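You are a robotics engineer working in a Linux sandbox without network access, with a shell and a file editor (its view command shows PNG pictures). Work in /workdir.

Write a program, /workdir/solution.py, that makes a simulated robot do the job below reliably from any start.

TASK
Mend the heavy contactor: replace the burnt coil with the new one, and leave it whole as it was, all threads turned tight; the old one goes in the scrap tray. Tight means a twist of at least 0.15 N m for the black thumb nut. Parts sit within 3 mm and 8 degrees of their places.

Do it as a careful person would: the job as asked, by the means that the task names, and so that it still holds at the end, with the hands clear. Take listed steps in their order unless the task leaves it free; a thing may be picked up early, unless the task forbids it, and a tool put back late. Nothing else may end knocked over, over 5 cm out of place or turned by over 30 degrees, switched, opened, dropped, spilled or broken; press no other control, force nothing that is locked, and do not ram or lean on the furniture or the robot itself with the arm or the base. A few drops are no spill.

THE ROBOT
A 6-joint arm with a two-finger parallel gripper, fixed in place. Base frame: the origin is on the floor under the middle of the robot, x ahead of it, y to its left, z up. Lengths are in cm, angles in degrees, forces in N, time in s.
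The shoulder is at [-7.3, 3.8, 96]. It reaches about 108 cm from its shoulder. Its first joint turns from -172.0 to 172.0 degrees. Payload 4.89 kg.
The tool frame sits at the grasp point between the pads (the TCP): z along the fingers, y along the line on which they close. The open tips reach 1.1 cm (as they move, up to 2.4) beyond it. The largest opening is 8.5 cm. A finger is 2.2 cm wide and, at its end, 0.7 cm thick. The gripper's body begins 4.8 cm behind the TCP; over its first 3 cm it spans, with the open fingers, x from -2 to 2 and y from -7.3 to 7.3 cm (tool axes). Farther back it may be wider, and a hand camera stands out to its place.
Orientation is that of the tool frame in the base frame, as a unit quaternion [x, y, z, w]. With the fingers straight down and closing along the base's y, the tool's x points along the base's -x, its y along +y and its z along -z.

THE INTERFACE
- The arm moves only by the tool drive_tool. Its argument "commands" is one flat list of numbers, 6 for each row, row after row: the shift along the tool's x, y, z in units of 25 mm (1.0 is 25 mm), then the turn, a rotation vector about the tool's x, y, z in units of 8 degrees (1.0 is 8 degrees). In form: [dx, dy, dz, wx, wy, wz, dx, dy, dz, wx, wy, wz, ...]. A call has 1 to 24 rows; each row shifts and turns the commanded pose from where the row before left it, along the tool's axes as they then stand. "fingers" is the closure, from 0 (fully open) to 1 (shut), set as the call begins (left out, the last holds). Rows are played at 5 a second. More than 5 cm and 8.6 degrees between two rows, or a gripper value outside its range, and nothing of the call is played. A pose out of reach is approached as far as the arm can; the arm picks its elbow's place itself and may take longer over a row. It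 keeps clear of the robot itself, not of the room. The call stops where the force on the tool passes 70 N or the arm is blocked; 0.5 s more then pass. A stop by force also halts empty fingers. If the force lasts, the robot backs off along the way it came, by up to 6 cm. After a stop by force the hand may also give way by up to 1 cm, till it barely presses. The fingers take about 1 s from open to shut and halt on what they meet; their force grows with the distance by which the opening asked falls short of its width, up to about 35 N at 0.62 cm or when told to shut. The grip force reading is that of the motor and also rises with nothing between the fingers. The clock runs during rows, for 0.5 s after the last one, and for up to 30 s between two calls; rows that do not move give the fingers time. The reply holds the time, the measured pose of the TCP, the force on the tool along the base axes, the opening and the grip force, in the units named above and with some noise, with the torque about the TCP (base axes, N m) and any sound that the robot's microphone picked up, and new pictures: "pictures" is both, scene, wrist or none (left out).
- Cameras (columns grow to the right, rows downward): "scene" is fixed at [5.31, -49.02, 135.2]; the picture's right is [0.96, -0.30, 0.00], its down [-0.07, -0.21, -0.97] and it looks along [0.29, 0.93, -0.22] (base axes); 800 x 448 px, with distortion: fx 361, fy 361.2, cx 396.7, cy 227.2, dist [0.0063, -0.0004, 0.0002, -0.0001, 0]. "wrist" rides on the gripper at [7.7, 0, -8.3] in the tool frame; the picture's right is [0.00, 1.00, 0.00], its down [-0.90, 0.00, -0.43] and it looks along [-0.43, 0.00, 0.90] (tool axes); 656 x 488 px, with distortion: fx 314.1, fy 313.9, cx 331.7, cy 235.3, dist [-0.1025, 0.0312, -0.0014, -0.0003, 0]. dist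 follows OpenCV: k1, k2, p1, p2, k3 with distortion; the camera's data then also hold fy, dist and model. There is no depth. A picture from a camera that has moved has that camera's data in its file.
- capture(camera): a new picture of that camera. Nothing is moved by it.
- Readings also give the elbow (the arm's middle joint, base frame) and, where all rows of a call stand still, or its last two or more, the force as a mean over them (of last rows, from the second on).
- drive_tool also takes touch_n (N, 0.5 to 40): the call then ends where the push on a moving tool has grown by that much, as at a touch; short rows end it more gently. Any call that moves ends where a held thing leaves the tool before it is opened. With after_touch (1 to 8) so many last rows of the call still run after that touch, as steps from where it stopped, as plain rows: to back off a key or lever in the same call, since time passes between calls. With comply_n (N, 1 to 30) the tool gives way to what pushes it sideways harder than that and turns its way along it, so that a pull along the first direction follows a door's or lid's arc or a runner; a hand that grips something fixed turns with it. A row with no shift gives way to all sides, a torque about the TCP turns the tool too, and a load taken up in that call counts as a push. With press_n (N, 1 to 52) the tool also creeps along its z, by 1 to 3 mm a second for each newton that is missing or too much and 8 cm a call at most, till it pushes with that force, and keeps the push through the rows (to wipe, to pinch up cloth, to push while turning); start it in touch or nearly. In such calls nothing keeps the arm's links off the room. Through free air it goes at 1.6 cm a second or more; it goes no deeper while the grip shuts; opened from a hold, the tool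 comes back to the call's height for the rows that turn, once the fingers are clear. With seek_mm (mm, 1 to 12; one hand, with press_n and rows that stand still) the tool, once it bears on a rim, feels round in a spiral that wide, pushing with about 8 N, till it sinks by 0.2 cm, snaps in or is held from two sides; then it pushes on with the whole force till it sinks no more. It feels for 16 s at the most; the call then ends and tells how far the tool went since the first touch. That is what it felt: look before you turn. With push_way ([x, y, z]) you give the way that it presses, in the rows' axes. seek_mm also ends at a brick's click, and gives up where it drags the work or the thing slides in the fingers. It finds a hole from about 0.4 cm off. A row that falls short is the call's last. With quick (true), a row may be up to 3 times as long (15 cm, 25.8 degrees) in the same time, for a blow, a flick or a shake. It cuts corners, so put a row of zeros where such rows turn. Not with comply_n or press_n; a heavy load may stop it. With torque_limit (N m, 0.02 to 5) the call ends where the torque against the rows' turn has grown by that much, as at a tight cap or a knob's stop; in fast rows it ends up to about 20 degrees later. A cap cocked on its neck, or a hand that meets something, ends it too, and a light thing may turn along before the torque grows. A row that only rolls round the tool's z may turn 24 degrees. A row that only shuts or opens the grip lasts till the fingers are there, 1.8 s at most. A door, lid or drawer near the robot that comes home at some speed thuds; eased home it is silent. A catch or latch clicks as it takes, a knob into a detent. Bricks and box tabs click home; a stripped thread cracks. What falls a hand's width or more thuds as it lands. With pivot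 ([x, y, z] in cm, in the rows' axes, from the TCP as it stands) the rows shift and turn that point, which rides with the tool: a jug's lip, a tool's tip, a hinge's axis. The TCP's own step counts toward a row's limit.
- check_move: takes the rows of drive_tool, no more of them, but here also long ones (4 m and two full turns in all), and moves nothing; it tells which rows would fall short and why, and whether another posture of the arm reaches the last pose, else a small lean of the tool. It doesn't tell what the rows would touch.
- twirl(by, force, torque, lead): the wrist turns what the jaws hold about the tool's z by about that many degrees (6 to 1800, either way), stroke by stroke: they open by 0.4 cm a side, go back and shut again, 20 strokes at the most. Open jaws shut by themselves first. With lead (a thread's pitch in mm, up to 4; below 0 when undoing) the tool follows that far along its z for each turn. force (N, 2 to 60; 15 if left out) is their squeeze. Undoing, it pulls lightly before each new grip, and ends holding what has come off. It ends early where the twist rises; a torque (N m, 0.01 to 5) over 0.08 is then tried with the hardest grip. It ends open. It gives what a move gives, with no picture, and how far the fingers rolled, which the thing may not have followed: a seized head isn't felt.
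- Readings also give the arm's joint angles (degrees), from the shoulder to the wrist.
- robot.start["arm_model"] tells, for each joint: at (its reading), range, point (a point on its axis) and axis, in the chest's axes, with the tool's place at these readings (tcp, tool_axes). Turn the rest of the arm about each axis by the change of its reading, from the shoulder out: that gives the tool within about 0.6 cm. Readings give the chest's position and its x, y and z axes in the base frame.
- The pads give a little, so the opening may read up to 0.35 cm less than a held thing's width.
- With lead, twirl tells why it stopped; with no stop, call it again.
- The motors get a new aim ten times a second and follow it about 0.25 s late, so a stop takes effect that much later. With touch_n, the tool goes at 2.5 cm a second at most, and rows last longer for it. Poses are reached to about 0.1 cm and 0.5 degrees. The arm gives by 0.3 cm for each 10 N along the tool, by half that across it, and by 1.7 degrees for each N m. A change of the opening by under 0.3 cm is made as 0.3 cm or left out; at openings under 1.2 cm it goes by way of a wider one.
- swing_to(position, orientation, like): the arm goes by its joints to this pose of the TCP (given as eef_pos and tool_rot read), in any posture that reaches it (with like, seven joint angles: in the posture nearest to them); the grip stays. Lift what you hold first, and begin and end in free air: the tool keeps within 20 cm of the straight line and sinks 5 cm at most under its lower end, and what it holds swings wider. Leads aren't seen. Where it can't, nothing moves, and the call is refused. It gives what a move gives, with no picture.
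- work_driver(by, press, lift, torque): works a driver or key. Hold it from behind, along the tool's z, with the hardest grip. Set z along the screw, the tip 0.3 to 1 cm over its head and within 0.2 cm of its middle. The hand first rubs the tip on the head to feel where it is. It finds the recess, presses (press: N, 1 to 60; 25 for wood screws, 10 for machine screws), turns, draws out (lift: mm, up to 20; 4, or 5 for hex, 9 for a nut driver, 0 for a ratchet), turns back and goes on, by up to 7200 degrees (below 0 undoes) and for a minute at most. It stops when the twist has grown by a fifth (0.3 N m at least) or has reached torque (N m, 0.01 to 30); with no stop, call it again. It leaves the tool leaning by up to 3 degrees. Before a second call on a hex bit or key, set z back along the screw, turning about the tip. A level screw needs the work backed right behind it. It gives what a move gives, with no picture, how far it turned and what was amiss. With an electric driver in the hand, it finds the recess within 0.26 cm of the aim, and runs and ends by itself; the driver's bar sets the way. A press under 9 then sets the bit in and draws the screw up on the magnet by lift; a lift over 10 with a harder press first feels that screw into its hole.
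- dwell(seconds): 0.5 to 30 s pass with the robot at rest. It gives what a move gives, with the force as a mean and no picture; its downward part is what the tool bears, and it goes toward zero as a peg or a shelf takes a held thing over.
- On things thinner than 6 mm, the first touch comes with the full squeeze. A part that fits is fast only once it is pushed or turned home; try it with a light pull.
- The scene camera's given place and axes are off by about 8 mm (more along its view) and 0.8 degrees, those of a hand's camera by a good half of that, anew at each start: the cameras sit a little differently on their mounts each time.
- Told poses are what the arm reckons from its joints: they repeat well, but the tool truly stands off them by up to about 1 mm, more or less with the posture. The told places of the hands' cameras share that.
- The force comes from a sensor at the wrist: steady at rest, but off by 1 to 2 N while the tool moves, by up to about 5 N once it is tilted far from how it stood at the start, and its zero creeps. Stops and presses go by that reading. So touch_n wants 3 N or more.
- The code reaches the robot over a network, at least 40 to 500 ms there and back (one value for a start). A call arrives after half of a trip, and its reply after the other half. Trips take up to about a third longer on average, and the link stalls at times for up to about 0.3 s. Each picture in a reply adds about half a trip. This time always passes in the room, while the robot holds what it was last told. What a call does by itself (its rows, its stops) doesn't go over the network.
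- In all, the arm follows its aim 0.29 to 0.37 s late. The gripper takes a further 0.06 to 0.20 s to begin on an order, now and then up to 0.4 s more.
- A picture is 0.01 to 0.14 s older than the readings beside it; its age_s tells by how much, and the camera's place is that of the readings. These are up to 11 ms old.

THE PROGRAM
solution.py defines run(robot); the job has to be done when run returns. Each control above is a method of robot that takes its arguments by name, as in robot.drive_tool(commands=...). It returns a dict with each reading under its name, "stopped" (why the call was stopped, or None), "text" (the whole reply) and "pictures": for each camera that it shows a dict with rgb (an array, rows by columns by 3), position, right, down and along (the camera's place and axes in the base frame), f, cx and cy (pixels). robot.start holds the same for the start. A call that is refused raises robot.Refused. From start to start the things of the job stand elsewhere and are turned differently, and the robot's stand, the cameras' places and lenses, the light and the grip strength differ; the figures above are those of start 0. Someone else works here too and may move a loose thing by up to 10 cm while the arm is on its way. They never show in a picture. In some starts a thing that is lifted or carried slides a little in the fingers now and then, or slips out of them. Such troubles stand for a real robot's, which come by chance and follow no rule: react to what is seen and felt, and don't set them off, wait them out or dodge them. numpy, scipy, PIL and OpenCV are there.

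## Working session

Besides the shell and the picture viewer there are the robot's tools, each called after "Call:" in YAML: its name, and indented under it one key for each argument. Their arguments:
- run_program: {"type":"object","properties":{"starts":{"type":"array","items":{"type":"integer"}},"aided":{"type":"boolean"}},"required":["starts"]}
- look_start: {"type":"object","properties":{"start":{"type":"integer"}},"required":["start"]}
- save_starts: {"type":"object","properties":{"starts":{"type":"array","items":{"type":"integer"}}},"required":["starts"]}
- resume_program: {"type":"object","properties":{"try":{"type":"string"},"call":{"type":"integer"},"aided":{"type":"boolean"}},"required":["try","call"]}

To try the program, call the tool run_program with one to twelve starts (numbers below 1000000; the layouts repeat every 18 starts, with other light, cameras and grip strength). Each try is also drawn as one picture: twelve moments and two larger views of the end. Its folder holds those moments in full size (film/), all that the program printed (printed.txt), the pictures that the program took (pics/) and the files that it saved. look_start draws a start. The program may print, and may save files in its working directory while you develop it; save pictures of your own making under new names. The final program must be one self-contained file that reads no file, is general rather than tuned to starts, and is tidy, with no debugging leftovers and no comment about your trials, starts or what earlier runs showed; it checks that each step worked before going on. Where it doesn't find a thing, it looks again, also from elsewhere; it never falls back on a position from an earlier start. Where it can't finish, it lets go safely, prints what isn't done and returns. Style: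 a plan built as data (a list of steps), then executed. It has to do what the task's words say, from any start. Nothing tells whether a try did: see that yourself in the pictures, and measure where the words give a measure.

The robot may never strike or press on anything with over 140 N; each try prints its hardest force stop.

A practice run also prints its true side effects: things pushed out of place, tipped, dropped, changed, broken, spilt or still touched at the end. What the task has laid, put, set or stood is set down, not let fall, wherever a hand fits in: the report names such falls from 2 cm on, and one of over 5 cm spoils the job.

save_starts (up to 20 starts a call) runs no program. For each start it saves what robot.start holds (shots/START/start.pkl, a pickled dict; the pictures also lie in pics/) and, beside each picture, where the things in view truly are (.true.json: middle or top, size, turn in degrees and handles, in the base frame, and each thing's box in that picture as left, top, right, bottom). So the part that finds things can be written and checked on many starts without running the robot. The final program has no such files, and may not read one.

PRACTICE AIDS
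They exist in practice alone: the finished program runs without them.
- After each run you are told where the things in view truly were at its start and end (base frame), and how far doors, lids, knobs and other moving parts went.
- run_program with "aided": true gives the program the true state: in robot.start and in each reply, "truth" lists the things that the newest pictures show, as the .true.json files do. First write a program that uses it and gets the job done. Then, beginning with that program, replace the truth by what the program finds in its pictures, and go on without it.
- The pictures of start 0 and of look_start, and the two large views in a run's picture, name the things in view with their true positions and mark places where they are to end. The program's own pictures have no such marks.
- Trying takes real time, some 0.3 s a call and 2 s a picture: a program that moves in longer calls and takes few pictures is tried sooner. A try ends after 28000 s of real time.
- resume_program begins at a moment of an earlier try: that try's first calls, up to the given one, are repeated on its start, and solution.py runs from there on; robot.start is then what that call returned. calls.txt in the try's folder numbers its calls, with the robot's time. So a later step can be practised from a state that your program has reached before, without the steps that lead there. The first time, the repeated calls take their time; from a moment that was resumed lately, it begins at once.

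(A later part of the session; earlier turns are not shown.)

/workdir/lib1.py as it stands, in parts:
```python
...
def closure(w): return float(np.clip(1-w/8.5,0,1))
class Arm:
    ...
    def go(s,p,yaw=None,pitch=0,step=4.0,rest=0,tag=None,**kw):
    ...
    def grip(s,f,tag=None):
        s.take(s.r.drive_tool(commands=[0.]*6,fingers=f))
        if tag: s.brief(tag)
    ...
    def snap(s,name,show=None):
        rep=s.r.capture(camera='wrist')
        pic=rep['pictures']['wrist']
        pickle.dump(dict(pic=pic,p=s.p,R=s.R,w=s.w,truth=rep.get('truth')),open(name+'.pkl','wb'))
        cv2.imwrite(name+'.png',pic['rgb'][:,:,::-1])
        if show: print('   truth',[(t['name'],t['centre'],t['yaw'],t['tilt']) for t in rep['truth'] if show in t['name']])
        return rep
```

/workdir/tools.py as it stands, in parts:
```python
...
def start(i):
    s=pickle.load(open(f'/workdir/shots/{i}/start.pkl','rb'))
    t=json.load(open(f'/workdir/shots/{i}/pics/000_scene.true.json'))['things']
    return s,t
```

```bash
cd /workdir; ls runs; sed 's/stopped in row.*//' runs/006*/printed.txt | cut -c1-260
```

```text
002_start16
003_start16
004_start16
005_start16
006_start16
   truth [('new coil', [78.2, 12.7, 75.7], 90.0, 0)]
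down coil t 608.4 p [78.13, 12.81, 76.94] F [0.3, 0.0, 1.3] T [0.0, 0.06, 0.0] w 6.27 g 0.0  []
grip t 610.5 p [78.14, 12.81, 76.97] F [0.0, 0.2, 1.1] T [0.05, -0.02, 0.0] w 4.61 g 42.6  []
   truth [('new coil', [67.3, 9.2, 88.7], 135.0, 0)]
insert t 622.2 p [67.16, 9.27, 81.2] F [0.3, 0.2, -2.1] T [-0.04, 0.05, -0.02] w 4.61 g 43.4 
   short by 2.445288026079183
   truth [('new coil', [67.3, 9.2, 80.0], 135.0, 0)]
   truth [('new coil', [67.1, 9.2, 77.5], 136.0, 0)]
   truth [('return spring', [61.5, -4.9, 75.1], -45.0, 0), ('return spring', [65.1, -1.3, 75.1], -45.0, 0)]
down sprB t 631.8 p [65.03, -1.41, 76.99] F [0.5, 0.0, 1.0] T [0.0, 0.08, -0.01] w 3.07 g 0.0  []
grip t 633.3 p [65.03, -1.41, 76.99] F [0.3, 0.0, 1.0] T [-0.02, 0.06, -0.01] w 1.47 g 43.4  []
   truth [('return spring', [61.5, -4.9, 75.1], -45.0, 0), ('return spring', [68.6, 7.9, 88.1], -45.0, 0)]
insert t 644.7 p [68.54, 7.85, 81.56] F [0.3, 0.1, 1.3] T [-0.03, 0.06, 0.01] w 1.47 g 43.4 
   short by -0.06649014745043758
   truth [('return spring', [61.5, -4.9, 75.1], -45.0, 0), ('return spring', [68.6, 7.9, 79.7], -45.0, 0)]
   truth [('return spring', [61.5, -4.9, 75.1], -45.0, 0), ('return spring', [68.6, 7.9, 79.7], -45.0, 0)]
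   truth [('return spring', [61.5, -4.9, 75.1], -45.0, 0), ('return spring', [68.6, 7.9, 79.7], -45.0, 0)]
down sprA t 654.6 p [61.56, -4.99, 77.03] F [0.3, 0.2, 0.8] T [-0.02, 0.05, 0.0] w 3.07 g 0.0  []
grip t 656.1 p [61.56, -4.99, 77.02] F [0.3, 0.2, 0.9] T [-0.03, 0.05, 0.0] w 1.47 g 44.0  []
   truth [('return spring', [65.7, 10.7, 88.1], -45.0, 1), ('return spring', [68.6, 7.9, 79.7], -45.0, 0)]
insert t 668.3 p [65.81, 10.64, 81.62] F [0.4, 0.2, 0.8] T [-0.03, 0.07, 0.0] w 1.47 g 43.7 
   short by -0.006490147450435302
   truth [('return spring', [65.8, 10.7, 79.7], -45.0, 0), ('return spring', [68.6, 7.9, 79.7], -46.0, 0)]
   truth [('return spring', [65.8, 10.7, 79.7], -45.0, 0), ('return spring', [68.6, 7.9, 79.7], -46.0, 0)]
   truth [('magnet carrier', [58.1, 19.8, 75.4], -45.0, 0)]
down carrier t 677.9 p [57.98, 19.82, 77.24] F [0.3, 0.0, 1.0] T [-0.01, 0.05, 0.01] w 5.57 g 0.1  []
grip t 679.2 p [57.97, 19.81, 77.25] F [-0.1, -0.2, 1.7] T [0.09, 0.13, 0.02] w 4.0 g 43.8  []
   truth [('magnet carrier', [67.3, 9.1, 88.4], -45.0, 0)]
insert t 690.7 p [67.17, 9.27, 82.68] F [0.1, 0.6, -1.0] T [-0.08, 0.03, 0.0] w 4.0 g 43.7 
   short by 0.03751417235382348
   truth [('magnet carrier', [67.2, 9.2, 80.8], -45.0, 0)]
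   truth [('magnet carrier', [67.2, 9.2, 80.8], -45.0, 0)]
   truth [('terminal head', [55.9, 2.1, 75.2], -45.0, 0)]
down head t 700.5 p [55.93, 2.19, 76.51] F [0.5, 0.2, 1.0] T [-0.05, 0.08, -0.01] w 7.2 g 0.1  []
grip t 702.6 p [55.92, 2.16, 76.53] F [0.0, 1.2, 2.5] T [-0.3, 0.04, -0.03] w 5.6 g 43.2  []
   truth [('terminal head', [67.2, 9.2, 88.2], -45.0, 0)]
insert t 712.0 p [67.29, 9.18, 83.55] F [0.4, -0.1, -0.9] T [-0.02, 0.07, -0.01] w 5.6 g 43.3 
   short by 0.08287292497116994
   truth [('terminal head', [67.3, 9.2, 82.2], -45.0, 0)]
   truth [('terminal head', [67.3, 9.2, 82.2], -45.0, 0)]
   truth [('arc cover', [64.4, 24.7, 74.7], -45.0, 0)]
down cover t 721.9 p [64.42, 24.76, 76.57] F [0.3, -0.3, 1.0] T [0.03, 0.06, 0.01] w 4.64 g 0.0  []
grip t 723.3 p [64.41, 24.76, 76.59] F [0.4, -0.1, 1.1] T [0.02, 0.06, 0.0] w 3.01 g 43.9  []
   truth [('arc cover', [67.1, 9.2, 87.7], -45.0, 0)]
insert t 731.5 p [67.14, 9.19, 86.01] F [0.9, 0.1, 1.5] T [0.02, 0.12, 0.0] w 3.01 g 43.8 
   short by 0.05972420605536399
   truth [('arc cover', [67.1, 9.2, 84.1], -45.0, 0)]
   truth [('arc cover', [67.1, 9.2, 84.1], -45.0, 0)]
   truth [('black thumb nut', [47.4, 10.6, 74.7], 133.0, 0), ('black thumb nut', [51.6, 14.8, 74.7], 133.0, 0)]
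down nutB t 741.2 p [51.64, 14.85, 76.62] F [0.2, 0.1, 1.3] T [-0.01, 0.03, 0.0] w 4.19 g 0.1  []
grip t 742.6 p [51.61, 14.85, 76.64] F [0.1, -0.1, 1.5] T [0.0, 0.03, 0.0] w 2.4 g 43.2  []
   truth [('black thumb nut', [47.4, 10.6, 74.7], 133.0, 0), ('black thumb nut', [70.8, 5.6, 87.7], 133.0, 0)]
insert t 750.1 p [70.78, 5.58, 88.03] F [0.2, -0.2, 1.5] T [0.05, 0.05, 0.0] w 2.4 g 43.5 
   short by 0.5871826799728126
   truth [('black thumb nut', [47.4, 10.6, 74.7], 133.0, 0), ('black thumb nut', [70.8, 5.6, 86.1], 134.0, 0)]
twirl t 813.7 p [70.73, 5.55, 87.76] F [0.7, -0.2, 0.7] T [0.03, 0.1, 0.0] w 3.55 g 0.1  [('fingers rolled', 1010.0), ('strokes', 7)]
   truth [('black thumb nut', [47.4, 10.6, 74.7], 133.0, 0), ('black thumb nut', [70.8, 5.6, 85.8], -156.0, 0)]
twirl t 877.0 p [70.84, 5.59, 87.58] F [0.4, -0.2, 1.0] T [0.02, 0.05, -0.01] w 3.55 g 0.0  [('fingers rolled', 900.0), ('strokes', 6)]
   truth [('black thumb nut', [47.4, 10.6, 74.7], 133.0, 0), ('black thumb nut', [70.8, 5.6, 85.6], 25.0, 0)]
twirl t 912.3 p [70.79, 5.57, 87.55] F [0.2, -0.2, 0.8] T [0.03, 0.03, -0.01] w 3.65 g 0.2 the twist at the wrist rose to the torque asked for [('fingers rolled', 234.0), ('strokes', 4)]
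   truth [('black thumb nut', [47.4, 10.6, 74.7], 133.0, 0), ('black thumb nut', [70.8, 5.6, 85.5], 140.0, 0)]
time: 912.3
eef_pos: [70.79, 5.57, 87.55]
tool_rot: [-0.047, 0.999, -0.004, 0.001]
wrist_force: [0.2, -0.2, 0.8]
mean force: [0.33, -0.22, 0.8]
torque: [0.03, 0.03, -0.01]
gripper_width: 3.65
grip_force: 0.2
joint angles: [-6.8, 29.2, 0.0, 93.9, 123.3, 90.4, -12.2]
elbow: [26.72, -1.8, 133.11]
chest position: [-0.0, -0.0, 96.0]
chest axes: [[1.0, 0.0, 0.0], [0.0, 1.0, 0.0], [0.0, 0.0, 1.0]]
fingers rolled: 234.0
strokes: 4
stopped: the twist at the wrist rose to the torque asked for
   truth [('black thumb nut', [47.4, 10.6, 74.7], 133.0, 0), ('black thumb nut', [70.8, 5.6, 85.5], 140.0, 0)]
   truth [('black thumb nut', [47.4, 10.6, 74.7], 133.0, 0), ('black thumb nut', [70.8, 5.6, 85.5], 140.0, 0)]
down nutA t 923.2 p [47.43, 10.62, 76.59] F [0.3, -0.4, 1.5] T [0.04, 0.04, 0.0] w 4.03 g 0.0  []
grip t 924.6 p [47.43, 10.61, 76.59] F [0.5, -0.4, 1.7] T [0.03, 0.06, 0.0] w 2.4 g 43.1  []
   truth [('black thumb nut', [63.5, 12.8, 87.8], 133.0, 0), ('black thumb nut', [70.8, 5.6, 85.5], 140.0, 0)]
insert t 931.6 p [63.57, 12.78, 87.98] F [0.1, -0.2, 1.6] T [0.07, 0.07, -0.02] w 2.4 g 43.6 
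   short by 0.5371826799728154
   truth [('black thumb nut', [63.6, 12.8, 86.1], 133.0, 0), ('black thumb nut', [70.8, 5.6, 85.5], 140.0, 0)]
twirl t 996.3 p [63.51, 12.74, 87.76] F [0.6, -0.5, 1.0] T [0.07, 0.08, -0.01] w 3.55 g 0.1  [('fingers rolled', 1010.0), ('strokes', 7)]
   truth [('black thumb nut', [63.6, 12.8, 85.8], -158.0, 0), ('black thumb nut', [70.8, 5.6, 85.5], 140.0, 0)]
twirl t 1058.4 p [63.55, 12.74, 87.58] F [0.5, -0.3, 1.4] T [0.03, 0.06, -0.02] w 3.55 g 0.0  [('fingers rolled', 900.0), ('strokes', 6)]
   truth [('black thumb nut', [63.6, 12.8, 85.6], 21.0, 0), ('black thumb nut', [70.8, 5.6, 85.5], 140.0, 0)]
twirl t 1093.5 p [63.52, 12.77, 87.65] F [0.5, -0.6, 1.1] T [0.07, 0.06, -0.01] w 3.65 g 0.1 the twist at the wrist rose to the torque asked for [('fingers rolled', 235.0), ('strokes', 4)]
   truth [('black thumb nut', [63.6, 12.8, 85.5], 141.0, 0), ('black thumb nut', [70.8, 5.6, 85.5], 140.0, 0)]
time: 1093.5
eef_pos: [63.52, 12.77, 87.65]
tool_rot: [-0.057, 0.998, -0.004, -0.002]
wrist_force: [0.5, -0.6, 1.1]
mean force: [0.45, -0.61, 1.14]
torque: [0.07, 0.06, -0.01]
gripper_width: 3.65
grip_force: 0.1
joint angles: [-0.4, 22.3, 0.0, 104.5, 126.5, 90.4, -6.9]
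elbow: [22.09, 0.61, 135.29]
chest position: [-0.0, -0.0, 96.0]
chest axes: [[1.0, 0.0, 0.0], [0.0, 1.0, 0.0], [0.0, 0.0, 1.0]]
fingers rolled: 235.0
strokes: 4
stopped: the twist at the wrist rose to the torque asked for
   truth [('black thumb nut', [63.6, 12.8, 85.5], 141.0, 0), ('black thumb nut', [70.8, 5.6, 85.5], 140.0, 0)]
```

```bash
cd /workdir/runs/006_start16; python3 -c "
import cv2,numpy as np
N=('coil','sprA','carrier','head','cover','nutA')
a=np.hstack([cv2.imread(f'over_{n}.png')[40:488,170:490] for n in N])
b=np.hstack([cv2.imread(f'see_{n}.png')[40:488,170:490] for n in N])
cv2.imwrite('/workdir/v.png',np.vstack([a,b]))
"
```

```text
(no output)
```

View /workdir/v.png

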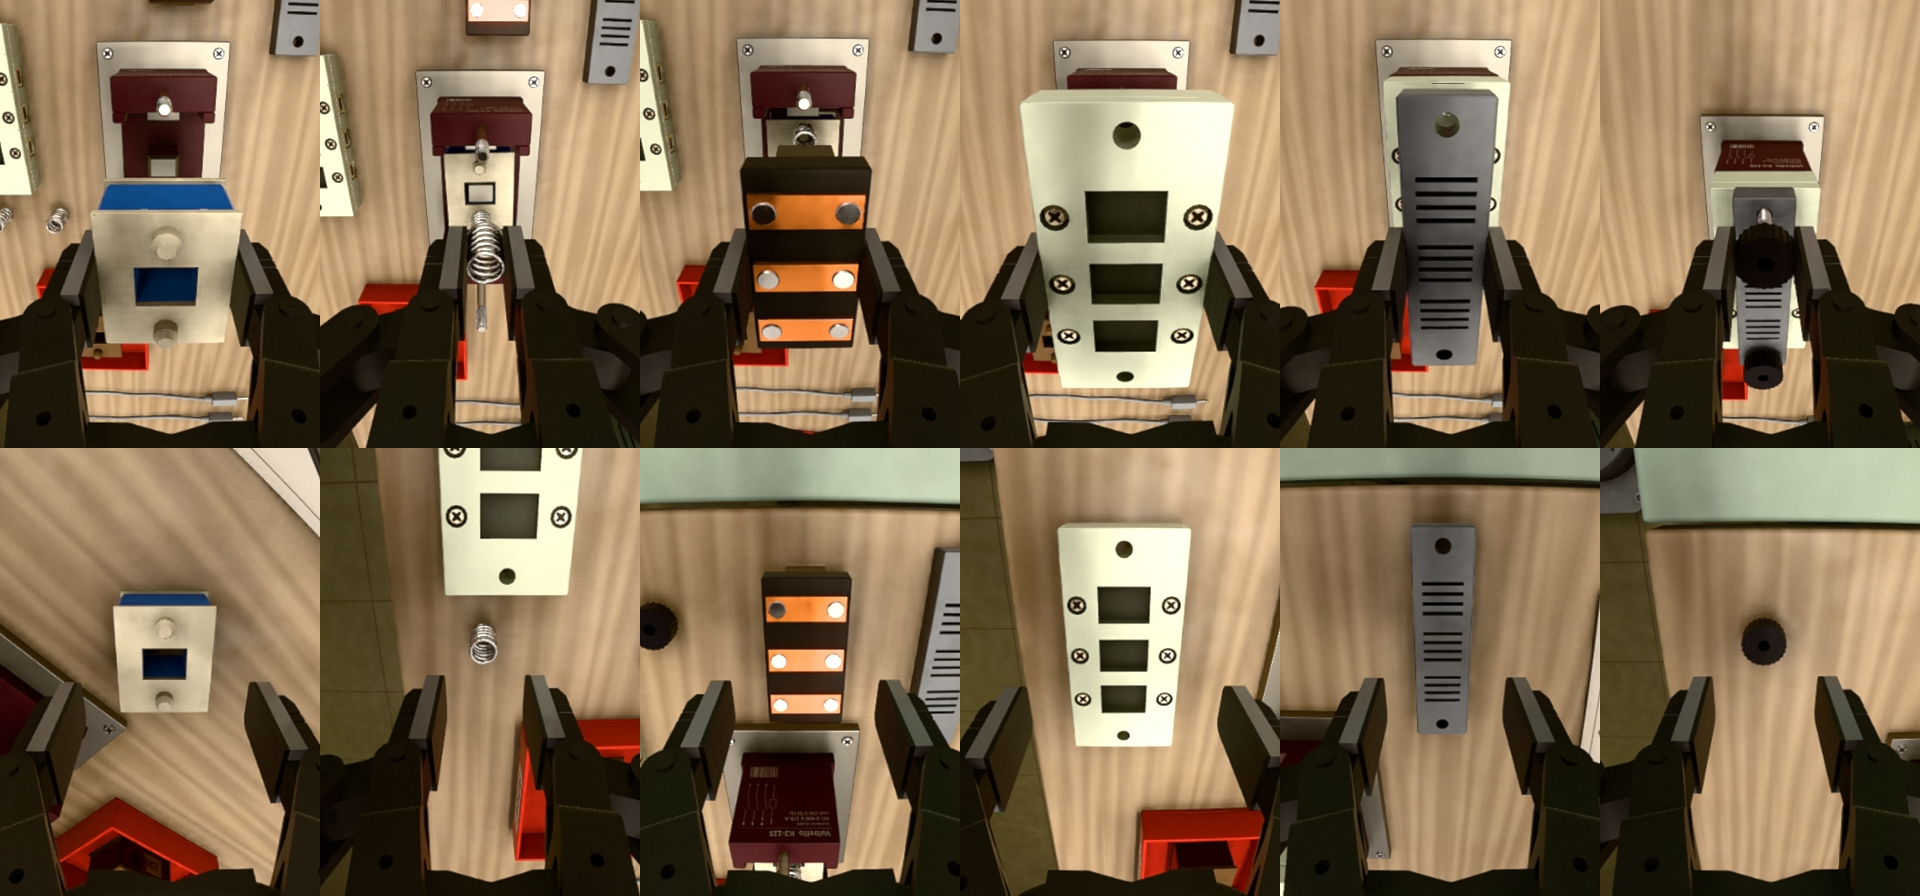

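```bash
cd /workdir; cat lib1.py > solution.py; cat >> solution.py <<'EOF'

def run(robot):
    a=Arm(robot)
    T=robot.start['truth']; get=lambda T,n:[t for t in T if t['name']==n]
    h=get(T,'terminal head')[0]; C=np.array(h['centre'])*[1,1,0]; yaw=h['yaw']
    u=np.array([np.cos(np.radians(yaw)),np.sin(np.radians(yaw)),0]); v=np.array([-u[1],u[0],0])
    W=lambda x,y,z: C+u*x+v*y+np.array([0,0,z])
    dirv=lambda b: np.array([np.cos(np.radians(b)),np.sin(np.radians(b)),0])
    b0=np.degrees(np.arctan2(a.p[1],a.p[0]-6)); bc=np.degrees(np.arctan2(C[1],C[0]-6))
    bs=min((-50,0,50),key=lambda b:abs(b-bc))
    for b in np.linspace(b0,bs,3)[1:]: a.go(np.array([6,0,112])+62*dirv(b),b,8,rest=1)
    a.snap('survey')
    a.go(W(0,0,100),yaw+90)
    j=a.rep['joint angles'][0]
    for k,(dy,off,z) in enumerate([(90,0,105),(180,0,94),(90,-2,92),(0,-1,94),(-90,-2,92)]):
        y=yaw+dy
        if abs(y-j)>172: print('range',y,j); continue
        a.go(W(0,0,z)+off*dirv(y),y,rest=2); rep=a.snap(f'cal{k}')
        if get(rep['truth'],'new coil'): nc=get(rep['truth'],'new coil')[0]
    a.go(W(0,0,94),yaw)
    def inhand(tag):
        t=get(a.rep['truth'],'new coil')
        if t: t=t[0]; print(tag,a.rep['time'],'rel',(a.R.T@(np.array(t['centre'])-a.p)).round(1),'tilt',t['tilt'],'w',a.w,'z',t['centre'][2],a.rep['stopped'] or '')
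    for k in range(5):
        P=np.array(nc['centre'])*[1,1,0]; gy=bc+(nc['yaw']-bc+90)%180-90
        a.go(P+[0,0,92],gy,fingers=closure(6.4)); a.go(P+[0,0,84],gy,rest=1); rep=a.snap(f'see{k}')
        n2=get(rep['truth'],'new coil')[0]
        if np.linalg.norm(np.array(n2['centre'])-nc['centre'])>0.3: print('MOVED',nc,n2); nc=n2; a.go(P+[0,0,92]); continue
        a.go(P+[0,0,77],gy,step=1,touch_n=5); a.grip(1.0); inhand('grip')
        for q in (P+[0,0,80],P+[0,0,91],W(-12,-10,91),W(0,0,91),P+[0,0,91],P+[0,0,79]):
            a.go(q,gy,step=2,rest=1); inhand('carry')
            if a.w<1: a.snap('lost'); a.go(a.p+[0,0,6]); a.snap('lost2','coil'); return
        a.snap(f'held{k}'); a.go(P+[0,0,76],gy,step=0.3,touch_n=3); a.grip(closure(6.4)); a.go(P+[0,0,84],gy); nc=get(a.rep['truth'],'new coil')[0]
        if k>=2: break
EOF
```

```text
(no output)
```

Call:
run_program:
  starts: [1,2,3,7,9,10,11,14]
  aided: true

```text
start 1: the program ran to its end; ended at 35 s after 22 calls; force stops 0; side effects: hc coil is still touched; picture: runs/007_start1/film.png
truly, at the start (base frame, cm): return spring middle [74.2, -44.5, 79.7], turned -135.0 degrees; return spring middle [71.4, -47.4, 79.7], turned -135.0 degrees; magnet carrier middle [72.8, -46.0, 80.8], turned -135.0 degrees; terminal head middle [72.8, -46.0, 82.2], turned -135.0 degrees; arc cover middle [72.8, -46.0, 84.1], turned -135.0 degrees; black thumb nut middle [76.4, -42.4, 85.5], turned -135.0 degrees; black thumb nut middle [69.2, -49.6, 85.5], turned -135.0 degrees; burnt coil middle [72.8, -46.0, 77.5], turned -135.0 degrees; scrap tray top [55.5, -54.1, 74.4], turned 45.0 degrees
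truly, at the end (base frame, cm): new coil middle [78.8, -52.3, 82.1], turned 31.0 degrees; return spring middle [74.2, -44.5, 79.7], turned -135.0 degrees; return spring middle [71.4, -47.4, 79.7], turned -135.0 degrees; magnet carrier middle [72.8, -46.0, 80.8], turned -135.0 degrees; terminal head middle [72.8, -46.0, 82.2], turned -135.0 degrees; arc cover middle [72.8, -46.0, 84.1], turned -135.0 degrees; black thumb nut middle [76.4, -42.4, 85.5], turned -135.0 degrees; black thumb nut middle [69.2, -49.6, 85.5], turned -135.0 degrees; burnt coil middle [72.8, -46.0, 77.5], turned -135.0 degrees; scrap tray top [55.5, -54.1, 74.4], turned 45.0 degrees; contactor leaflet middle [90.2, -73.5, 87.3], turned -128.0 degrees; scrap tray middle [55.5, -54.1, 75.3], turned -135.0 degrees; red plug middle [48.3, -82.1, 74.6], turned -135.0 degrees
range -225.0 -44.1
 t 29.6 p [78.7, -54.97, 78.47] F [-0.3, 1.1, 2.0] T [-0.11, 0.06, -0.04] w 6.43 g 0.1 stopped in row 8: the force on the tool changed by as much as was asked; the commanded pose now lies on the row's line, as far along as the tool got [('stopped in row 8', "the force on the tool changed by as much as was asked; the commanded pose now lies on the row's line, as far along as the tool got")]
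grip 31.5 rel [-1.6  0.4  3.4] tilt 0 w 0.93 z 75.7 
carry 33.1 rel [-1.6  0.4  3.4] tilt 0 w 0.93 z 76.3 
   truth [('new coil', [78.8, -52.3, 82.2], 31.0, 0), ('burnt coil', [72.8, -46.0, 77.5], -135.0, 0)]

start 2: the program ran to its end; ended at 88 s after 52 calls; force stops 0; side effects: none; picture: runs/007_start2/film.png
truly, at the start (base frame, cm): new coil middle [82.9, 8.1, 75.7], turned -170.0 degrees; terminal head middle [74.0, 19.0, 82.2], turned -90.0 degrees; arc cover middle [74.0, 19.0, 84.1], turned -90.0 degrees; black thumb nut middle [74.0, 24.1, 85.5], turned -90.0 degrees; black thumb nut middle [74.0, 13.9, 85.5], turned -90.0 degrees; burnt coil middle [74.0, 19.0, 77.5], turned -90.0 degrees; scrap tray top [67.5, 1.0, 74.4], turned 90.0 degrees; scrap tray middle [67.5, 1.0, 75.3], turned -90.0 degrees
truly, at the end (base frame, cm): new coil middle [79.3, 6.0, 75.7], turned -167.0 degrees; terminal head middle [74.0, 19.0, 82.2], turned -90.0 degrees; arc cover middle [74.0, 19.0, 84.1], turned -90.0 degrees; black thumb nut middle [74.0, 24.1, 85.5], turned -90.0 degrees; black thumb nut middle [74.0, 13.9, 85.5], turned -90.0 degrees; burnt coil middle [74.0, 19.0, 77.5], turned -90.0 degrees; scrap tray top [67.5, 1.0, 74.4], turned 90.0 degrees; scrap tray middle [67.5, 1.0, 75.3], turned -90.0 degrees; contactor leaflet middle [103.5, 13.3, 87.3], turned -79.0 degrees; grey plug middle [82.2, -13.7, 74.6], turned -90.0 degrees; grey plug middle [82.2, -18.5, 74.6], turned -90.0 degrees; grey lead middle [69.4, -16.1, 74.3]; red plug middle [82.2, -23.9, 74.6], turned -90.0 degrees; red plug middle [82.2, -28.7, 74.6], turned -90.0 degrees; red lead middle [69.4, -26.3, 74.3]; brown plug middle [82.2, -34.1, 74.6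], turned -90.0 degrees
ange -180.0 4.8
grip 29.6 rel [ 0.  -0.   1.2] tilt 0 w 4.61 z 75.8 
carry 30.9 rel [ 0.  -0.   1.3] tilt 0 w 4.61 z 78.7 
carry 33.0 rel [0.1 0.  1.2] tilt 0 w 4.61 z 89.8 
carry 37.0 rel [0.1 0.  1.2] tilt 0 w 4.61 z 89.6 
carry 39.5 rel [0.1 0.  1.2] tilt 1 w 4.61 z 89.7 
carry 42.0 rel [ 0.1 -0.1  1.2] tilt 0 w 4.61 z 89.7 
carry 44.2 rel [0.  0.  1.3] tilt 0 w 4.61 z 77.6 
 t 46.7 p [82.88, 8.08, 77.0] F [0.2, 0.1, -1.5] T [-0.02, 0.03, -0.02] w 4.61 g 41.2 stopped in row 9: the force on the tool changed by as much as was asked; the commanded pose now lies on the row's line, as far along as the tool got [('stopped in row 9', "the force on the tool changed by as much as was asked; the commanded pose now lies on the row's line, as far along as the tool got")]
grip 57.8 rel [-0.1 -0.1  1.2] tilt 0 w 4.61 z 75.8 
carry 59.1 rel [-0.1 -0.   1.2] tilt 1 w 4.61 z 78.8 
carry 61.2 rel [-0.  -0.   1.3] tilt 1 w 4.61 z 89.7 
carry 65.2 rel [-0.1 -0.1  1.3] tilt 0 w 4.61 z 89.7 
carry 67.7 rel [-0.1  0.   1.2] tilt 0 w 4.61 z 89.7 
carry 70.2 rel [-0.   0.   1.3] tilt 0 w 4.61 z 89.7 
carry 72.3 rel [-0.1 -0.   1.3] tilt 0 w 4.61 z 77.7 
 t 74.9 p [82.78, 8.15, 77.0] F [-0.2, -0.2, -1.4] T [0.04, -0.02, 0.0] w 4.61 g 41.4 stopped in row 9: the force on the tool changed by as much as was asked; the commanded pose now lies on the row's line, as far along as the tool got [('stopped in row 9', "the force on the tool changed by as much as was asked; the commanded pose now lies on the row's line, as far along as the tool got")]
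 t 83.9 p [82.9, 8.11, 78.53] F [0.0, 0.5, 1.7] T [0.0, -0.01, 0.0] w 6.48 g 0.1 stopped in row 7: the force on the tool changed by as much as was asked; the commanded pose now lies on the row's line, as far along as the tool got [('stopped in row 7', "the force on the tool changed by as much as was asked; the commanded pose now lies on the row's line, as far along as the tool got")]
grip 86.0 rel [ 4.  -1.4  3.5] tilt 0 w 0.0 z 75.7 
 t 86.8 p [82.83, 8.14, 79.97] F [0.0, 0.2, -0.5] T [-0.01, 0.01, -0.05] w 0.0 g 31.6 stopped in row 2: the held thing left the tool; the commanded pose is now the measured one [('stopped in row 2', 'the held thing left the tool; the commanded pose is now the measured one')]
carry 86.8 rel [ 3.8 -1.5  4.3] tilt 0 w 0.0 z 75.7 stopped in row 2: the held thing left the tool; the commanded pose is now the measured one
   truth [('new coil', [79.3, 6.0, 75.7], -167.0, 0), ('burnt coil', [74.0, 19.0, 77.5], -90.0, 0)]

start 3: the program ran to its end; ended at 137 s after 60 calls; force stops 0; side effects: none; picture: runs/007_start3/film.png
truly, at the start (base frame, cm): new coil middle [87.9, 31.5, 75.7], turned 24.0 degrees; terminal head middle [74.2, 30.4, 82.2], turned -45.0 degrees; arc cover middle [74.2, 30.4, 84.1], turned -45.0 degrees; black thumb nut middle [70.6, 34.0, 85.5], turned -45.0 degrees; black thumb nut middle [77.9, 26.8, 85.5], turned -45.0 degrees; burnt coil middle [74.2, 30.4, 77.5], turned -45.0 degrees; scrap tray top [82.4, 13.1, 74.4], turned 135.0 degrees; switch cam middle [56.4, 70.6, 74.6], turned -45.0 degrees
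truly, at the end (base frame, cm): new coil middle [87.8, 31.5, 75.7], turned 24.0 degrees; terminal head middle [74.2, 30.4, 82.2], turned -45.0 degrees; arc cover middle [74.2, 30.4, 84.1], turned -45.0 degrees; black thumb nut middle [70.6, 34.0, 85.5], turned -45.0 degrees; black thumb nut middle [77.9, 26.8, 85.5], turned -45.0 degrees; burnt coil middle [74.2, 30.4, 77.5], turned -45.0 degrees; scrap tray top [82.4, 13.1, 74.4], turned 135.0 degrees; contactor leaflet middle [102.6, 42.7, 87.3], turned -53.0 degrees; scrap tray middle [82.4, 13.1, 75.3], turned -45.0 degrees; grey plug middle [103.2, 13.1, 74.6], turned -45.0 degrees; grey plug middle [106.6, 9.7, 74.6], turned -45.0 degrees; grey lead middle [95.8, 2.3, 74.3]; red plug middle [110.4, 5.9, 74.6], turned -45.0 degrees; red plug middle [113.8, 2.5, 74.6], turned -45.0 degrees; red lead middle [103.0, -4.9, 74.3]
grip 45.6 rel [ 0.1 -0.   1.3] tilt 0 w 4.6 z 75.8 
carry 47.3 rel [ 0.1 -0.1  1.3] tilt 0 w 4.6 z 78.7 
carry 49.8 rel [ 0.1 -0.   1.3] tilt 0 w 4.6 z 89.7 
carry 54.1 rel [ 0.1 -0.   1.3] tilt 0 w 4.6 z 89.7 
carry 57.0 rel [0.1 0.  1.3] tilt 0 w 4.6 z 89.6 
carry 59.7 rel [ 0.1 -0.   1.2] tilt 0 w 4.6 z 89.7 
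carry 62.2 rel [ 0.1 -0.   1.3] tilt 0 w 4.6 z 77.6 
 t 65.6 p [87.9, 31.47, 77.04] F [-0.8, -0.3, -1.5] T [0.04, -0.13, 0.01] w 4.6 g 36.3 stopped in row 9: the force on the tool changed by as much as was asked; the commanded pose now lies on the row's line, as far along as the tool got [('stopped in row 9', "the force on the tool changed by as much as was asked; the commanded pose now lies on the row's line, as far along as the tool got")]
grip 79.3 rel [-0.   0.   1.2] tilt 0 w 4.6 z 75.8 
carry 81.1 rel [-0.   0.   1.3] tilt 0 w 4.6 z 78.7 
carry 83.6 rel [-0.   0.   1.3] tilt 0 w 4.6 z 89.7 
carry 87.9 rel [-0.  -0.   1.3] tilt 0 w 4.6 z 89.7 
carry 90.8 rel [-0.   0.   1.3] tilt 0 w 4.6 z 89.7 
carry 93.5 rel [-0.  -0.   1.2] tilt 0 w 4.6 z 89.7 
carry 96.0 rel [-0.  -0.   1.3] tilt 0 w 4.6 z 77.7 
 t 99.3 p [87.74, 31.44, 76.99] F [-0.1, -0.1, -1.1] T [-0.01, 0.03, 0.01] w 4.6 g 36.5 stopped in row 9: the force on the tool changed by as much as was asked; the commanded pose now lies on the row's line, as far along as the tool got [('stopped in row 9', "the force on the tool changed by as much as was asked; the commanded pose now lies on the row's line, as far along as the tool got")]
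grip 113.2 rel [0.  0.  1.2] tilt 0 w 4.6 z 75.8 
carry 114.9 rel [ 0.  -0.   1.3] tilt 0 w 4.6 z 78.7 
carry 117.4 rel [ 0.  -0.   1.3] tilt 0 w 4.6 z 89.7 
carry 121.7 rel [ 0.  -0.   1.2] tilt 1 w 4.6 z 89.8 
carry 124.5 rel [0.  0.  1.3] tilt 0 w 4.6 z 89.7 
carry 127.2 rel [ 0.  -0.1  1.3] tilt 0 w 4.6 z 89.7 
carry 129.8 rel [-0.  -0.   1.2] tilt 0 w 4.6 z 77.8 
 t 133.3 p [87.74, 31.49, 77.03] F [-0.1, 0.0, -1.6] T [-0.01, 0.02, 0.02] w 4.6 g 36.6 stopped in row 10: the force on the tool changed by as much as was asked; the commanded pose now lies on the row's line, as far along as the tool got [('stopped in row 10', "the force on the tool changed by as much as was asked; the commanded pose now lies on the row's line, as far along as the tool got")]

start 7: the program ran to its end; ended at 43 s after 24 calls; force stops 0; side effects: none; picture: runs/007_start7/film.png
truly, at the start (base frame, cm): new coil middle [73.9, -20.0, 75.7], turned 52.0 degrees; terminal head middle [64.0, -11.0, 82.2], turned -90.0 degrees; arc cover middle [64.0, -11.0, 84.1], turned -90.0 degrees; black thumb nut middle [64.0, -5.9, 85.5], turned -90.0 degrees; black thumb nut middle [64.0, -16.1, 85.5], turned -90.0 degrees; burnt coil middle [64.0, -11.0, 77.5], turned -90.0 degrees; scrap tray top [57.5, -29.0, 74.4], turned 90.0 degrees; scrap tray middle [57.5, -29.0, 75.3], turned -90.0 degrees
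truly, at the end (base frame, cm): new coil middle [71.3, -26.5, 75.7], turned 50.0 degrees; terminal head middle [64.0, -11.0, 82.2], turned -90.0 degrees; arc cover middle [64.0, -11.0, 84.1], turned -90.0 degrees; black thumb nut middle [64.0, -5.9, 85.5], turned -90.0 degrees; black thumb nut middle [64.0, -16.1, 85.5], turned -90.0 degrees; burnt coil middle [64.0, -11.0, 77.5], turned -90.0 degrees; scrap tray top [57.5, -29.0, 74.4], turned 90.0 degrees; contactor leaflet middle [94.6, -16.6, 87.3], turned -99.0 degrees; scrap tray middle [57.5, -29.0, 75.3], turned -90.0 degrees; grey plug middle [72.2, -43.7, 74.6], turned -90.0 degrees; grey plug middle [72.2, -48.5, 74.6], turned -90.0 degrees; grey lead middle [59.4, -46.1, 74.3]; red plug middle [72.2, -53.9, 74.6], turned -90.0 degrees; red plug middle [72.2, -58.7, 74.6], turned -90.0 degrees; red lead middle [59.4, -56.3, 74.3]
grip 39.7 rel [ 6.8 -1.9  1.3] tilt 0 w 0.0 z 75.7 
carry 41.2 rel [ 6.8 -1.9  4.3] tilt 0 w 0.0 z 75.7 
   truth [('new coil', [71.3, -26.5, 75.7], 50.0, 0), ('burnt coil', [64.0, -11.0, 77.5], -90.0, 0)]

start 9: the program ran to its end; ended at 113 s after 60 calls; force stops 0; side effects: none; picture: runs/007_start9/film.png
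truly, at the start (base frame, cm): new coil middle [80.2, -19.1, 75.7], turned 117.0 degrees; terminal head middle [69.0, -16.0, 82.2], turned -90.0 degrees; arc cover middle [69.0, -16.0, 84.1], turned -90.0 degrees; black thumb nut middle [69.0, -10.9, 85.5], turned -90.0 degrees; black thumb nut middle [69.0, -21.1, 85.5], turned -90.0 degrees; burnt coil middle [69.0, -16.0, 77.5], turned -90.0 degrees; scrap tray top [62.5, -34.0, 74.4], turned 90.0 degrees; scrap tray middle [62.5, -34.0, 75.3], turned -90.0 degrees
truly, at the end (base frame, cm): new coil middle [80.2, -18.9, 75.7], turned 117.0 degrees; terminal head middle [69.0, -16.0, 82.2], turned -90.0 degrees; arc cover middle [69.0, -16.0, 84.1], turned -90.0 degrees; black thumb nut middle [69.0, -10.9, 85.5], turned -90.0 degrees; black thumb nut middle [69.0, -21.1, 85.5], turned -90.0 degrees; burnt coil middle [69.0, -16.0, 77.5], turned -90.0 degrees; scrap tray top [62.5, -34.0, 74.4], turned 90.0 degrees; contactor leaflet middle [101.5, -19.9, 87.3], turned -78.0 degrees; scrap tray middle [62.5, -34.0, 75.3], turned -90.0 degrees; grey plug middle [77.2, -48.7, 74.6], turned -90.0 degrees; grey plug middle [77.2, -53.5, 74.6], turned -90.0 degrees; grey lead middle [64.4, -51.1, 74.3]; red plug middle [77.2, -58.9, 74.6], turned -90.0 degrees
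grip 35.6 rel [0.1 0.  1.2] tilt 0 w 4.61 z 75.8 
carry 37.0 rel [0.1 0.  1.3] tilt 0 w 4.61 z 78.7 
carry 39.2 rel [0.1 0.  1.3] tilt 0 w 4.61 z 89.7 
carry 43.0 rel [0.1 0.1 1.2] tilt 0 w 4.61 z 89.7 
carry 45.6 rel [0.1 0.  1.3] tilt 0 w 4.61 z 89.7 
carry 47.8 rel [0.  0.  1.3] tilt 0 w 4.61 z 89.7 
carry 50.0 rel [0.1 0.  1.2] tilt 0 w 4.61 z 77.7 
 t 52.8 p [80.2, -19.07, 77.01] F [0.5, -0.4, -2.1] T [0.07, 0.1, 0.01] w 4.61 g 41.7 stopped in row 9: the force on the tool changed by as much as was asked; the commanded pose now lies on the row's line, as far along as the tool got [('stopped in row 9', "the force on the tool changed by as much as was asked; the commanded pose now lies on the row's line, as far along as the tool got")]
grip 64.4 rel [-0.  -0.   1.1] tilt 0 w 4.61 z 75.8 
carry 65.8 rel [-0.  -0.   1.2] tilt 0 w 4.61 z 78.8 
carry 68.0 rel [-0.  -0.   1.2] tilt 0 w 4.61 z 89.8 
carry 71.6 rel [0.  0.  1.2] tilt 0 w 4.61 z 89.7 
carry 74.2 rel [-0.   0.   1.2] tilt 1 w 4.61 z 89.8 
carry 76.4 rel [-0.   0.   1.2] tilt 0 w 4.61 z 89.7 
carry 78.6 rel [-0.  -0.   1.2] tilt 0 w 4.61 z 77.8 
 t 81.3 p [80.21, -18.98, 76.95] F [0.4, -0.6, -1.8] T [0.09, 0.07, 0.0] w 4.61 g 42.3 stopped in row 9: the force on the tool changed by as much as was asked; the commanded pose now lies on the row's line, as far along as the tool got [('stopped in row 9', "the force on the tool changed by as much as was asked; the commanded pose now lies on the row's line, as far along as the tool got")]
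grip 93.0 rel [0.  0.  1.2] tilt 0 w 4.61 z 75.8 
carry 94.3 rel [0.  0.  1.2] tilt 0 w 4.61 z 78.8 
carry 96.5 rel [ 0.1 -0.   1.3] tilt 0 w 4.61 z 89.7 
carry 100.1 rel [0.  0.  1.2] tilt 0 w 4.61 z 89.8 
carry 102.8 rel [-0.   0.   1.2] tilt 0 w 4.61 z 89.8 
carry 104.9 rel [0.1 0.  1.2] tilt 0 w 4.61 z 89.7 
carry 107.2 rel [-0.   0.   1.2] tilt 0 w 4.61 z 77.8 
 t 109.9 p [80.18, -18.9, 76.99] F [0.3, -0.5, -2.0] T [0.07, 0.05, 0.01] w 4.61 g 42.3 stopped in row 9: the force on the tool changed by as much as was asked; the commanded pose now lies on the row's line, as far along as the tool got [('stopped in row 9', "the force on the tool changed by as much as was asked; the commanded pose now lies on the row's line, as far along as the tool got")]

start 10: the program ran to its end; ended at 122 s after 60 calls; force stops 0; side effects: none; picture: runs/007_start10/film.png
truly, at the start (base frame, cm): new coil middle [75.7, -50.0, 75.7], turned -111.0 degrees; terminal head middle [58.7, -53.0, 82.2], turned -135.0 degrees; arc cover middle [58.7, -53.0, 84.1], turned -135.0 degrees; black thumb nut middle [62.3, -49.4, 85.5], turned -135.0 degrees; black thumb nut middle [55.1, -56.6, 85.5], turned -135.0 degrees; burnt coil middle [58.7, -53.0, 77.5], turned -135.0 degrees; scrap tray top [46.4, -68.6, 74.4], turned -46.0 degrees
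truly, at the end (base frame, cm): new coil middle [75.9, -50.0, 75.7], turned -111.0 degrees; terminal head middle [58.7, -53.0, 82.2], turned -135.0 degrees; arc cover middle [58.7, -53.0, 84.1], turned -135.0 degrees; black thumb nut middle [62.3, -49.4, 85.5], turned -135.0 degrees; black thumb nut middle [55.1, -56.6, 85.5], turned -135.0 degrees; burnt coil middle [58.7, -53.0, 77.5], turned -135.0 degrees; scrap tray top [46.4, -68.6, 74.4], turned -46.0 degrees; switch cam middle [98.9, -35.2, 74.6], turned -135.0 degrees; contactor leaflet middle [74.5, -80.4, 87.3], turned -150.0 degrees; scrap tray middle [46.4, -68.6, 75.3], turned 134.0 degrees; detent star middle [103.9, -29.7, 74.4], turned -135.0 degrees
grip 39.1 rel [ 0.1 -0.   1.2] tilt 0 w 4.6 z 75.8 
carry 40.6 rel [ 0.1 -0.   1.2] tilt 0 w 4.6 z 78.7 
carry 42.9 rel [ 0.  -0.   1.3] tilt 0 w 4.6 z 89.7 
carry 46.2 rel [ 0.1 -0.   1.2] tilt 0 w 4.6 z 89.8 
carry 48.9 rel [ 0.1 -0.1  1.3] tilt 0 w 4.6 z 89.7 
carry 51.8 rel [ 0.1 -0.   1.3] tilt 0 w 4.6 z 89.7 
carry 54.1 rel [0.1 0.  1.3] tilt 0 w 4.6 z 77.7 
 t 57.2 p [75.73, -50.0, 76.99] F [-0.9, -0.3, -1.5] T [0.04, -0.12, 0.01] w 4.6 g 36.5 stopped in row 9: the force on the tool changed by as much as was asked; the commanded pose now lies on the row's line, as far along as the tool got [('stopped in row 9', "the force on the tool changed by as much as was asked; the commanded pose now lies on the row's line, as far along as the tool got")]
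grip 69.9 rel [-0.  -0.   1.2] tilt 0 w 4.6 z 75.8 
carry 71.4 rel [-0.1  0.   1.2] tilt 0 w 4.6 z 78.8 
carry 73.8 rel [-0.1  0.   1.2] tilt 0 w 4.6 z 89.7 
carry 77.1 rel [-0.1 -0.1  1.2] tilt 0 w 4.6 z 89.8 
carry 79.9 rel [-0.  -0.1  1.2] tilt 0 w 4.6 z 89.8 
carry 82.9 rel [-0.  -0.1  1.2] tilt 0 w 4.6 z 89.7 
carry 85.2 rel [-0.1 -0.   1.2] tilt 0 w 4.6 z 77.7 
 t 88.2 p [75.8, -49.93, 76.96] F [0.1, 0.2, -1.1] T [-0.03, 0.02, 0.0] w 4.6 g 36.5 stopped in row 9: the force on the tool changed by as much as was asked; the commanded pose now lies on the row's line, as far along as the tool got [('stopped in row 9', "the force on the tool changed by as much as was asked; the commanded pose now lies on the row's line, as far along as the tool got")]
grip 100.5 rel [0.  0.  1.2] tilt 0 w 4.6 z 75.8 
carry 102.0 rel [ 0.1 -0.   1.3] tilt 0 w 4.6 z 78.7 
carry 104.3 rel [0.1 0.  1.3] tilt 0 w 4.6 z 89.7 
carry 107.7 rel [ 0.  -0.1  1.2] tilt 0 w 4.6 z 89.8 
carry 110.4 rel [ 0.1 -0.1  1.2] tilt 0 w 4.6 z 89.7 
carry 113.3 rel [ 0.1 -0.   1.2] tilt 0 w 4.6 z 89.7 
carry 115.6 rel [ 0.  -0.   1.2] tilt 0 w 4.6 z 77.7 
 t 118.8 p [75.86, -50.07, 76.99] F [0.2, 0.0, -1.7] T [0.01, 0.04, 0.02] w 4.6 g 36.0 stopped in row 9: the force on the tool changed by as much as was asked; the commanded pose now lies on the row's line, as far along as the tool got [('stopped in row 9', "the force on the tool changed by as much as was asked; the commanded pose now lies on the row's line, as far along as the tool got")]

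start 11: the program ran to its end; ended at 119 s after 60 calls; force stops 0; side effects: none; picture: runs/007_start11/film.png
truly, at the start (base frame, cm): new coil middle [17.9, 54.0, 75.7], turned -56.0 degrees; terminal head middle [21.0, 64.0, 82.2], turned 0.0 degrees; arc cover middle [21.0, 64.0, 84.1], turned 0.0 degrees; black thumb nut middle [15.9, 64.0, 85.5], turned 0.0 degrees; black thumb nut middle [26.1, 64.0, 85.5], turned 0.0 degrees; burnt coil middle [21.0, 64.0, 77.5], turned 0.0 degrees; scrap tray top [33.8, 74.0, 74.4], turned 26.0 degrees
truly, at the end (base frame, cm): new coil middle [20.1, 55.6, 75.7], turned -49.0 degrees; return spring middle [19.0, 64.0, 79.7], turned 0.0 degrees; return spring middle [23.0, 64.0, 79.7], turned 0.0 degrees; terminal head middle [21.0, 64.0, 82.2], turned 0.0 degrees; arc cover middle [21.0, 64.0, 84.1], turned 0.0 degrees; black thumb nut middle [15.9, 64.0, 85.5], turned 0.0 degrees; black thumb nut middle [26.1, 64.0, 85.5], turned 0.0 degrees; burnt coil middle [21.0, 64.0, 77.5], turned 0.0 degrees; scrap tray top [33.8, 74.0, 74.4], turned 26.0 degrees; scrap tray middle [33.8, 74.0, 75.3], turned -154.0 degrees; grey lead middle [56.1, 59.4, 74.3]; grey plug middle [53.7, 72.2, 74.6], turned 0.0 degrees; contactor leaflet middle [25.4, 95.8, 87.3], turned -4.0 degrees; grey plug middle [58.5, 72.2, 74.6], turned 0.0 degrees
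grip 42.8 rel [0.  0.  1.2] tilt 0 w 4.6 z 75.8 
carry 44.3 rel [0.1 0.  1.2] tilt 0 w 4.6 z 78.8 
carry 46.8 rel [0.1 0.  1.2] tilt 0 w 4.6 z 89.8 
carry 48.9 rel [-0.   0.   1.3] tilt 0 w 4.6 z 89.7 
carry 51.6 rel [ 0.1 -0.   1.2] tilt 0 w 4.6 z 89.7 
carry 54.0 rel [ 0.  -0.   1.2] tilt 0 w 4.6 z 89.7 
carry 56.3 rel [-0.  -0.9  3.3] tilt 0 w 4.21 z 75.7 
 t 57.8 p [17.92, 54.03, 79.19] F [0.7, 1.2, 0.7] T [-0.15, 0.08, 0.0] w 0.0 g 18.1 stopped in row 1: the held thing left the tool; the commanded pose is now the measured one [('stopped in row 1', 'the held thing left the tool; the commanded pose is now the measured one')]
grip 70.7 rel [-0.   0.   1.2] tilt 0 w 4.6 z 75.8 
carry 72.3 rel [0.  0.  1.3] tilt 0 w 4.6 z 78.7 
carry 74.6 rel [0.  0.1 1.3] tilt 0 w 4.6 z 89.7 
carry 76.9 rel [0.1 0.  1.3] tilt 0 w 4.6 z 89.7 
carry 79.6 rel [0.1 0.  1.3] tilt 0 w 4.6 z 89.7 
carry 81.8 rel [ 0.1 -0.   1.2] tilt 0 w 4.6 z 89.7 
carry 84.1 rel [0.  0.  1.3] tilt 0 w 4.6 z 77.7 
 t 87.2 p [20.03, 55.59, 77.01] F [0.5, 0.6, -2.4] T [-0.1, 0.06, 0.0] w 4.6 g 31.1 stopped in row 10: the force on the tool changed by as much as was asked; the commanded pose now lies on the row's line, as far along as the tool got [('stopped in row 10', "the force on the tool changed by as much as was asked; the commanded pose now lies on the row's line, as far along as the tool got")]
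grip 99.5 rel [-0.   0.   1.2] tilt 0 w 4.6 z 75.8 
carry 101.0 rel [0.  0.  1.2] tilt 0 w 4.6 z 78.8 
carry 103.3 rel [0.  0.  1.2] tilt 0 w 4.6 z 89.8 
carry 105.7 rel [ 0.1 -0.   1.3] tilt 0 w 4.6 z 89.7 
carry 108.4 rel [0.1 0.  1.3] tilt 0 w 4.6 z 89.7 
carry 110.5 rel [0.1 0.1 1.2] tilt 1 w 4.6 z 89.7 
carry 112.9 rel [ 0.1 -0.   1.2] tilt 0 w 4.6 z 77.8 
 t 115.8 p [20.06, 55.63, 76.97] F [0.6, 0.2, -2.3] T [-0.05, 0.08, 0.0] w 4.6 g 31.7 stopped in row 9: the force on the tool changed by as much as was asked; the commanded pose now lies on the row's line, as far along as the tool got [('stopped in row 9', "the force on the tool changed by as much as was asked; the commanded pose now lies on the row's line, as far along as the tool got")]

start 14: the program ran to its end; ended at 125 s after 60 calls; force stops 0; side effects: none; picture: runs/007_start14/film.png
truly, at the start (base frame, cm): new coil middle [75.8, 38.6, 75.7], turned 4.0 degrees; terminal head middle [60.1, 51.6, 82.2], turned -45.0 degrees; arc cover middle [60.1, 51.6, 84.1], turned -45.0 degrees; black thumb nut middle [56.5, 55.2, 85.5], turned -45.0 degrees; black thumb nut middle [63.7, 48.0, 85.5], turned -45.0 degrees; burnt coil middle [60.1, 51.6, 77.5], turned -45.0 degrees
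truly, at the end (base frame, cm): new coil middle [75.8, 38.5, 75.7], turned 4.0 degrees; terminal head middle [60.1, 51.6, 82.2], turned -45.0 degrees; arc cover middle [60.1, 51.6, 84.1], turned -45.0 degrees; black thumb nut middle [56.5, 55.2, 85.5], turned -45.0 degrees; black thumb nut middle [63.7, 48.0, 85.5], turned -45.0 degrees; burnt coil middle [60.1, 51.6, 77.5], turned -45.0 degrees; scrap tray top [70.0, 58.7, 74.4], turned -48.0 degrees; grey plug middle [89.0, 34.3, 74.6], turned -45.0 degrees; grey lead middle [81.7, 23.5, 74.3]; grey plug middle [92.4, 30.9, 74.6], turned -45.0 degrees; scrap tray middle [70.0, 58.7, 75.3], turned 132.0 degrees; red plug middle [96.2, 27.1, 74.6], turned -45.0 degrees; red lead middle [88.9, 16.3, 74.3]; red plug middle [99.6, 23.7, 74.6], turned -45.0 degrees; contactor leaflet middle [85.8, 71.3, 87.3], turned -37.0 degrees; brown plug middle [103.4, 19.9, 74.6], turned -45.0 degrees
grip 40.4 rel [ 0.  -0.   1.2] tilt 0 w 4.59 z 75.8 
carry 41.8 rel [0.  0.  1.2] tilt 1 w 4.59 z 78.8 
carry 44.1 rel [ 0.  -0.   1.3] tilt 1 w 4.59 z 89.7 
carry 48.7 rel [0.  0.  1.2] tilt 0 w 4.59 z 89.7 
carry 51.4 rel [0.1 0.  1.2] tilt 0 w 4.59 z 89.7 
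carry 54.6 rel [0.  0.  1.3] tilt 0 w 4.59 z 89.6 
carry 56.9 rel [ 0.  -0.   1.3] tilt 0 w 4.59 z 77.6 
 t 59.7 p [75.74, 38.51, 77.01] F [0.0, -0.3, -1.2] T [0.04, -0.05, 0.0] w 4.59 g 35.3 stopped in row 9: the force on the tool changed by as much as was asked; the commanded pose now lies on the row's line, as far along as the tool got [('stopped in row 9', "the force on the tool changed by as much as was asked; the commanded pose now lies on the row's line, as far along as the tool got")]
grip 71.8 rel [-0.   0.   1.2] tilt 0 w 4.59 z 75.8 
carry 73.2 rel [-0.   0.   1.3] tilt 0 w 4.59 z 78.7 
carry 75.5 rel [-0.   0.   1.2] tilt 0 w 4.59 z 89.7 
carry 80.2 rel [0.  0.  1.3] tilt 0 w 4.59 z 89.7 
carry 82.8 rel [0.  0.  1.3] tilt 0 w 4.59 z 89.7 
carry 86.1 rel [-0.   0.   1.3] tilt 0 w 4.59 z 89.7 
carry 88.3 rel [ 0.  -0.   1.2] tilt 0 w 4.59 z 77.8 
 t 91.3 p [75.72, 38.51, 77.04] F [0.5, -0.9, -1.2] T [0.12, 0.06, 0.01] w 4.59 g 35.5 stopped in row 10: the force on the tool changed by as much as was asked; the commanded pose now lies on the row's line, as far along as the tool got [('stopped in row 10', "the force on the tool changed by as much as was asked; the commanded pose now lies on the row's line, as far along as the tool got")]
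grip 103.0 rel [-0.   0.   1.2] tilt 0 w 4.59 z 75.8 
carry 104.5 rel [-0.   0.   1.2] tilt 0 w 4.59 z 78.7 
carry 106.8 rel [-0.1 -0.   1.2] tilt 0 w 4.59 z 89.8 
carry 111.4 rel [ 0.  -0.   1.3] tilt 0 w 4.59 z 89.7 
carry 114.1 rel [-0.1  0.   1.2] tilt 0 w 4.59 z 89.8 
carry 117.3 rel [-0.1  0.   1.2] tilt 0 w 4.59 z 89.8 
carry 119.8 rel [0.  0.  1.2] tilt 0 w 4.59 z 77.8 
 t 122.7 p [75.71, 38.5, 76.98] F [0.0, -0.3, -1.2] T [0.04, 0.0, -0.02] w 4.59 g 35.8 stopped in row 9: the force on the tool changed by as much as was asked; the commanded pose now lies on the row's line, as far along as the tool got [('stopped in row 9', "the force on the tool changed by as much as was asked; the commanded pose now lies on the row's line, as far along as the tool got")]
```

```bash
cd /workdir; ls runs
```

```text
002_start16
003_start16
004_start16
005_start16
006_start16
007_start1
007_start10
007_start11
007_start14
007_start2
007_start3
007_start7
007_start9
```

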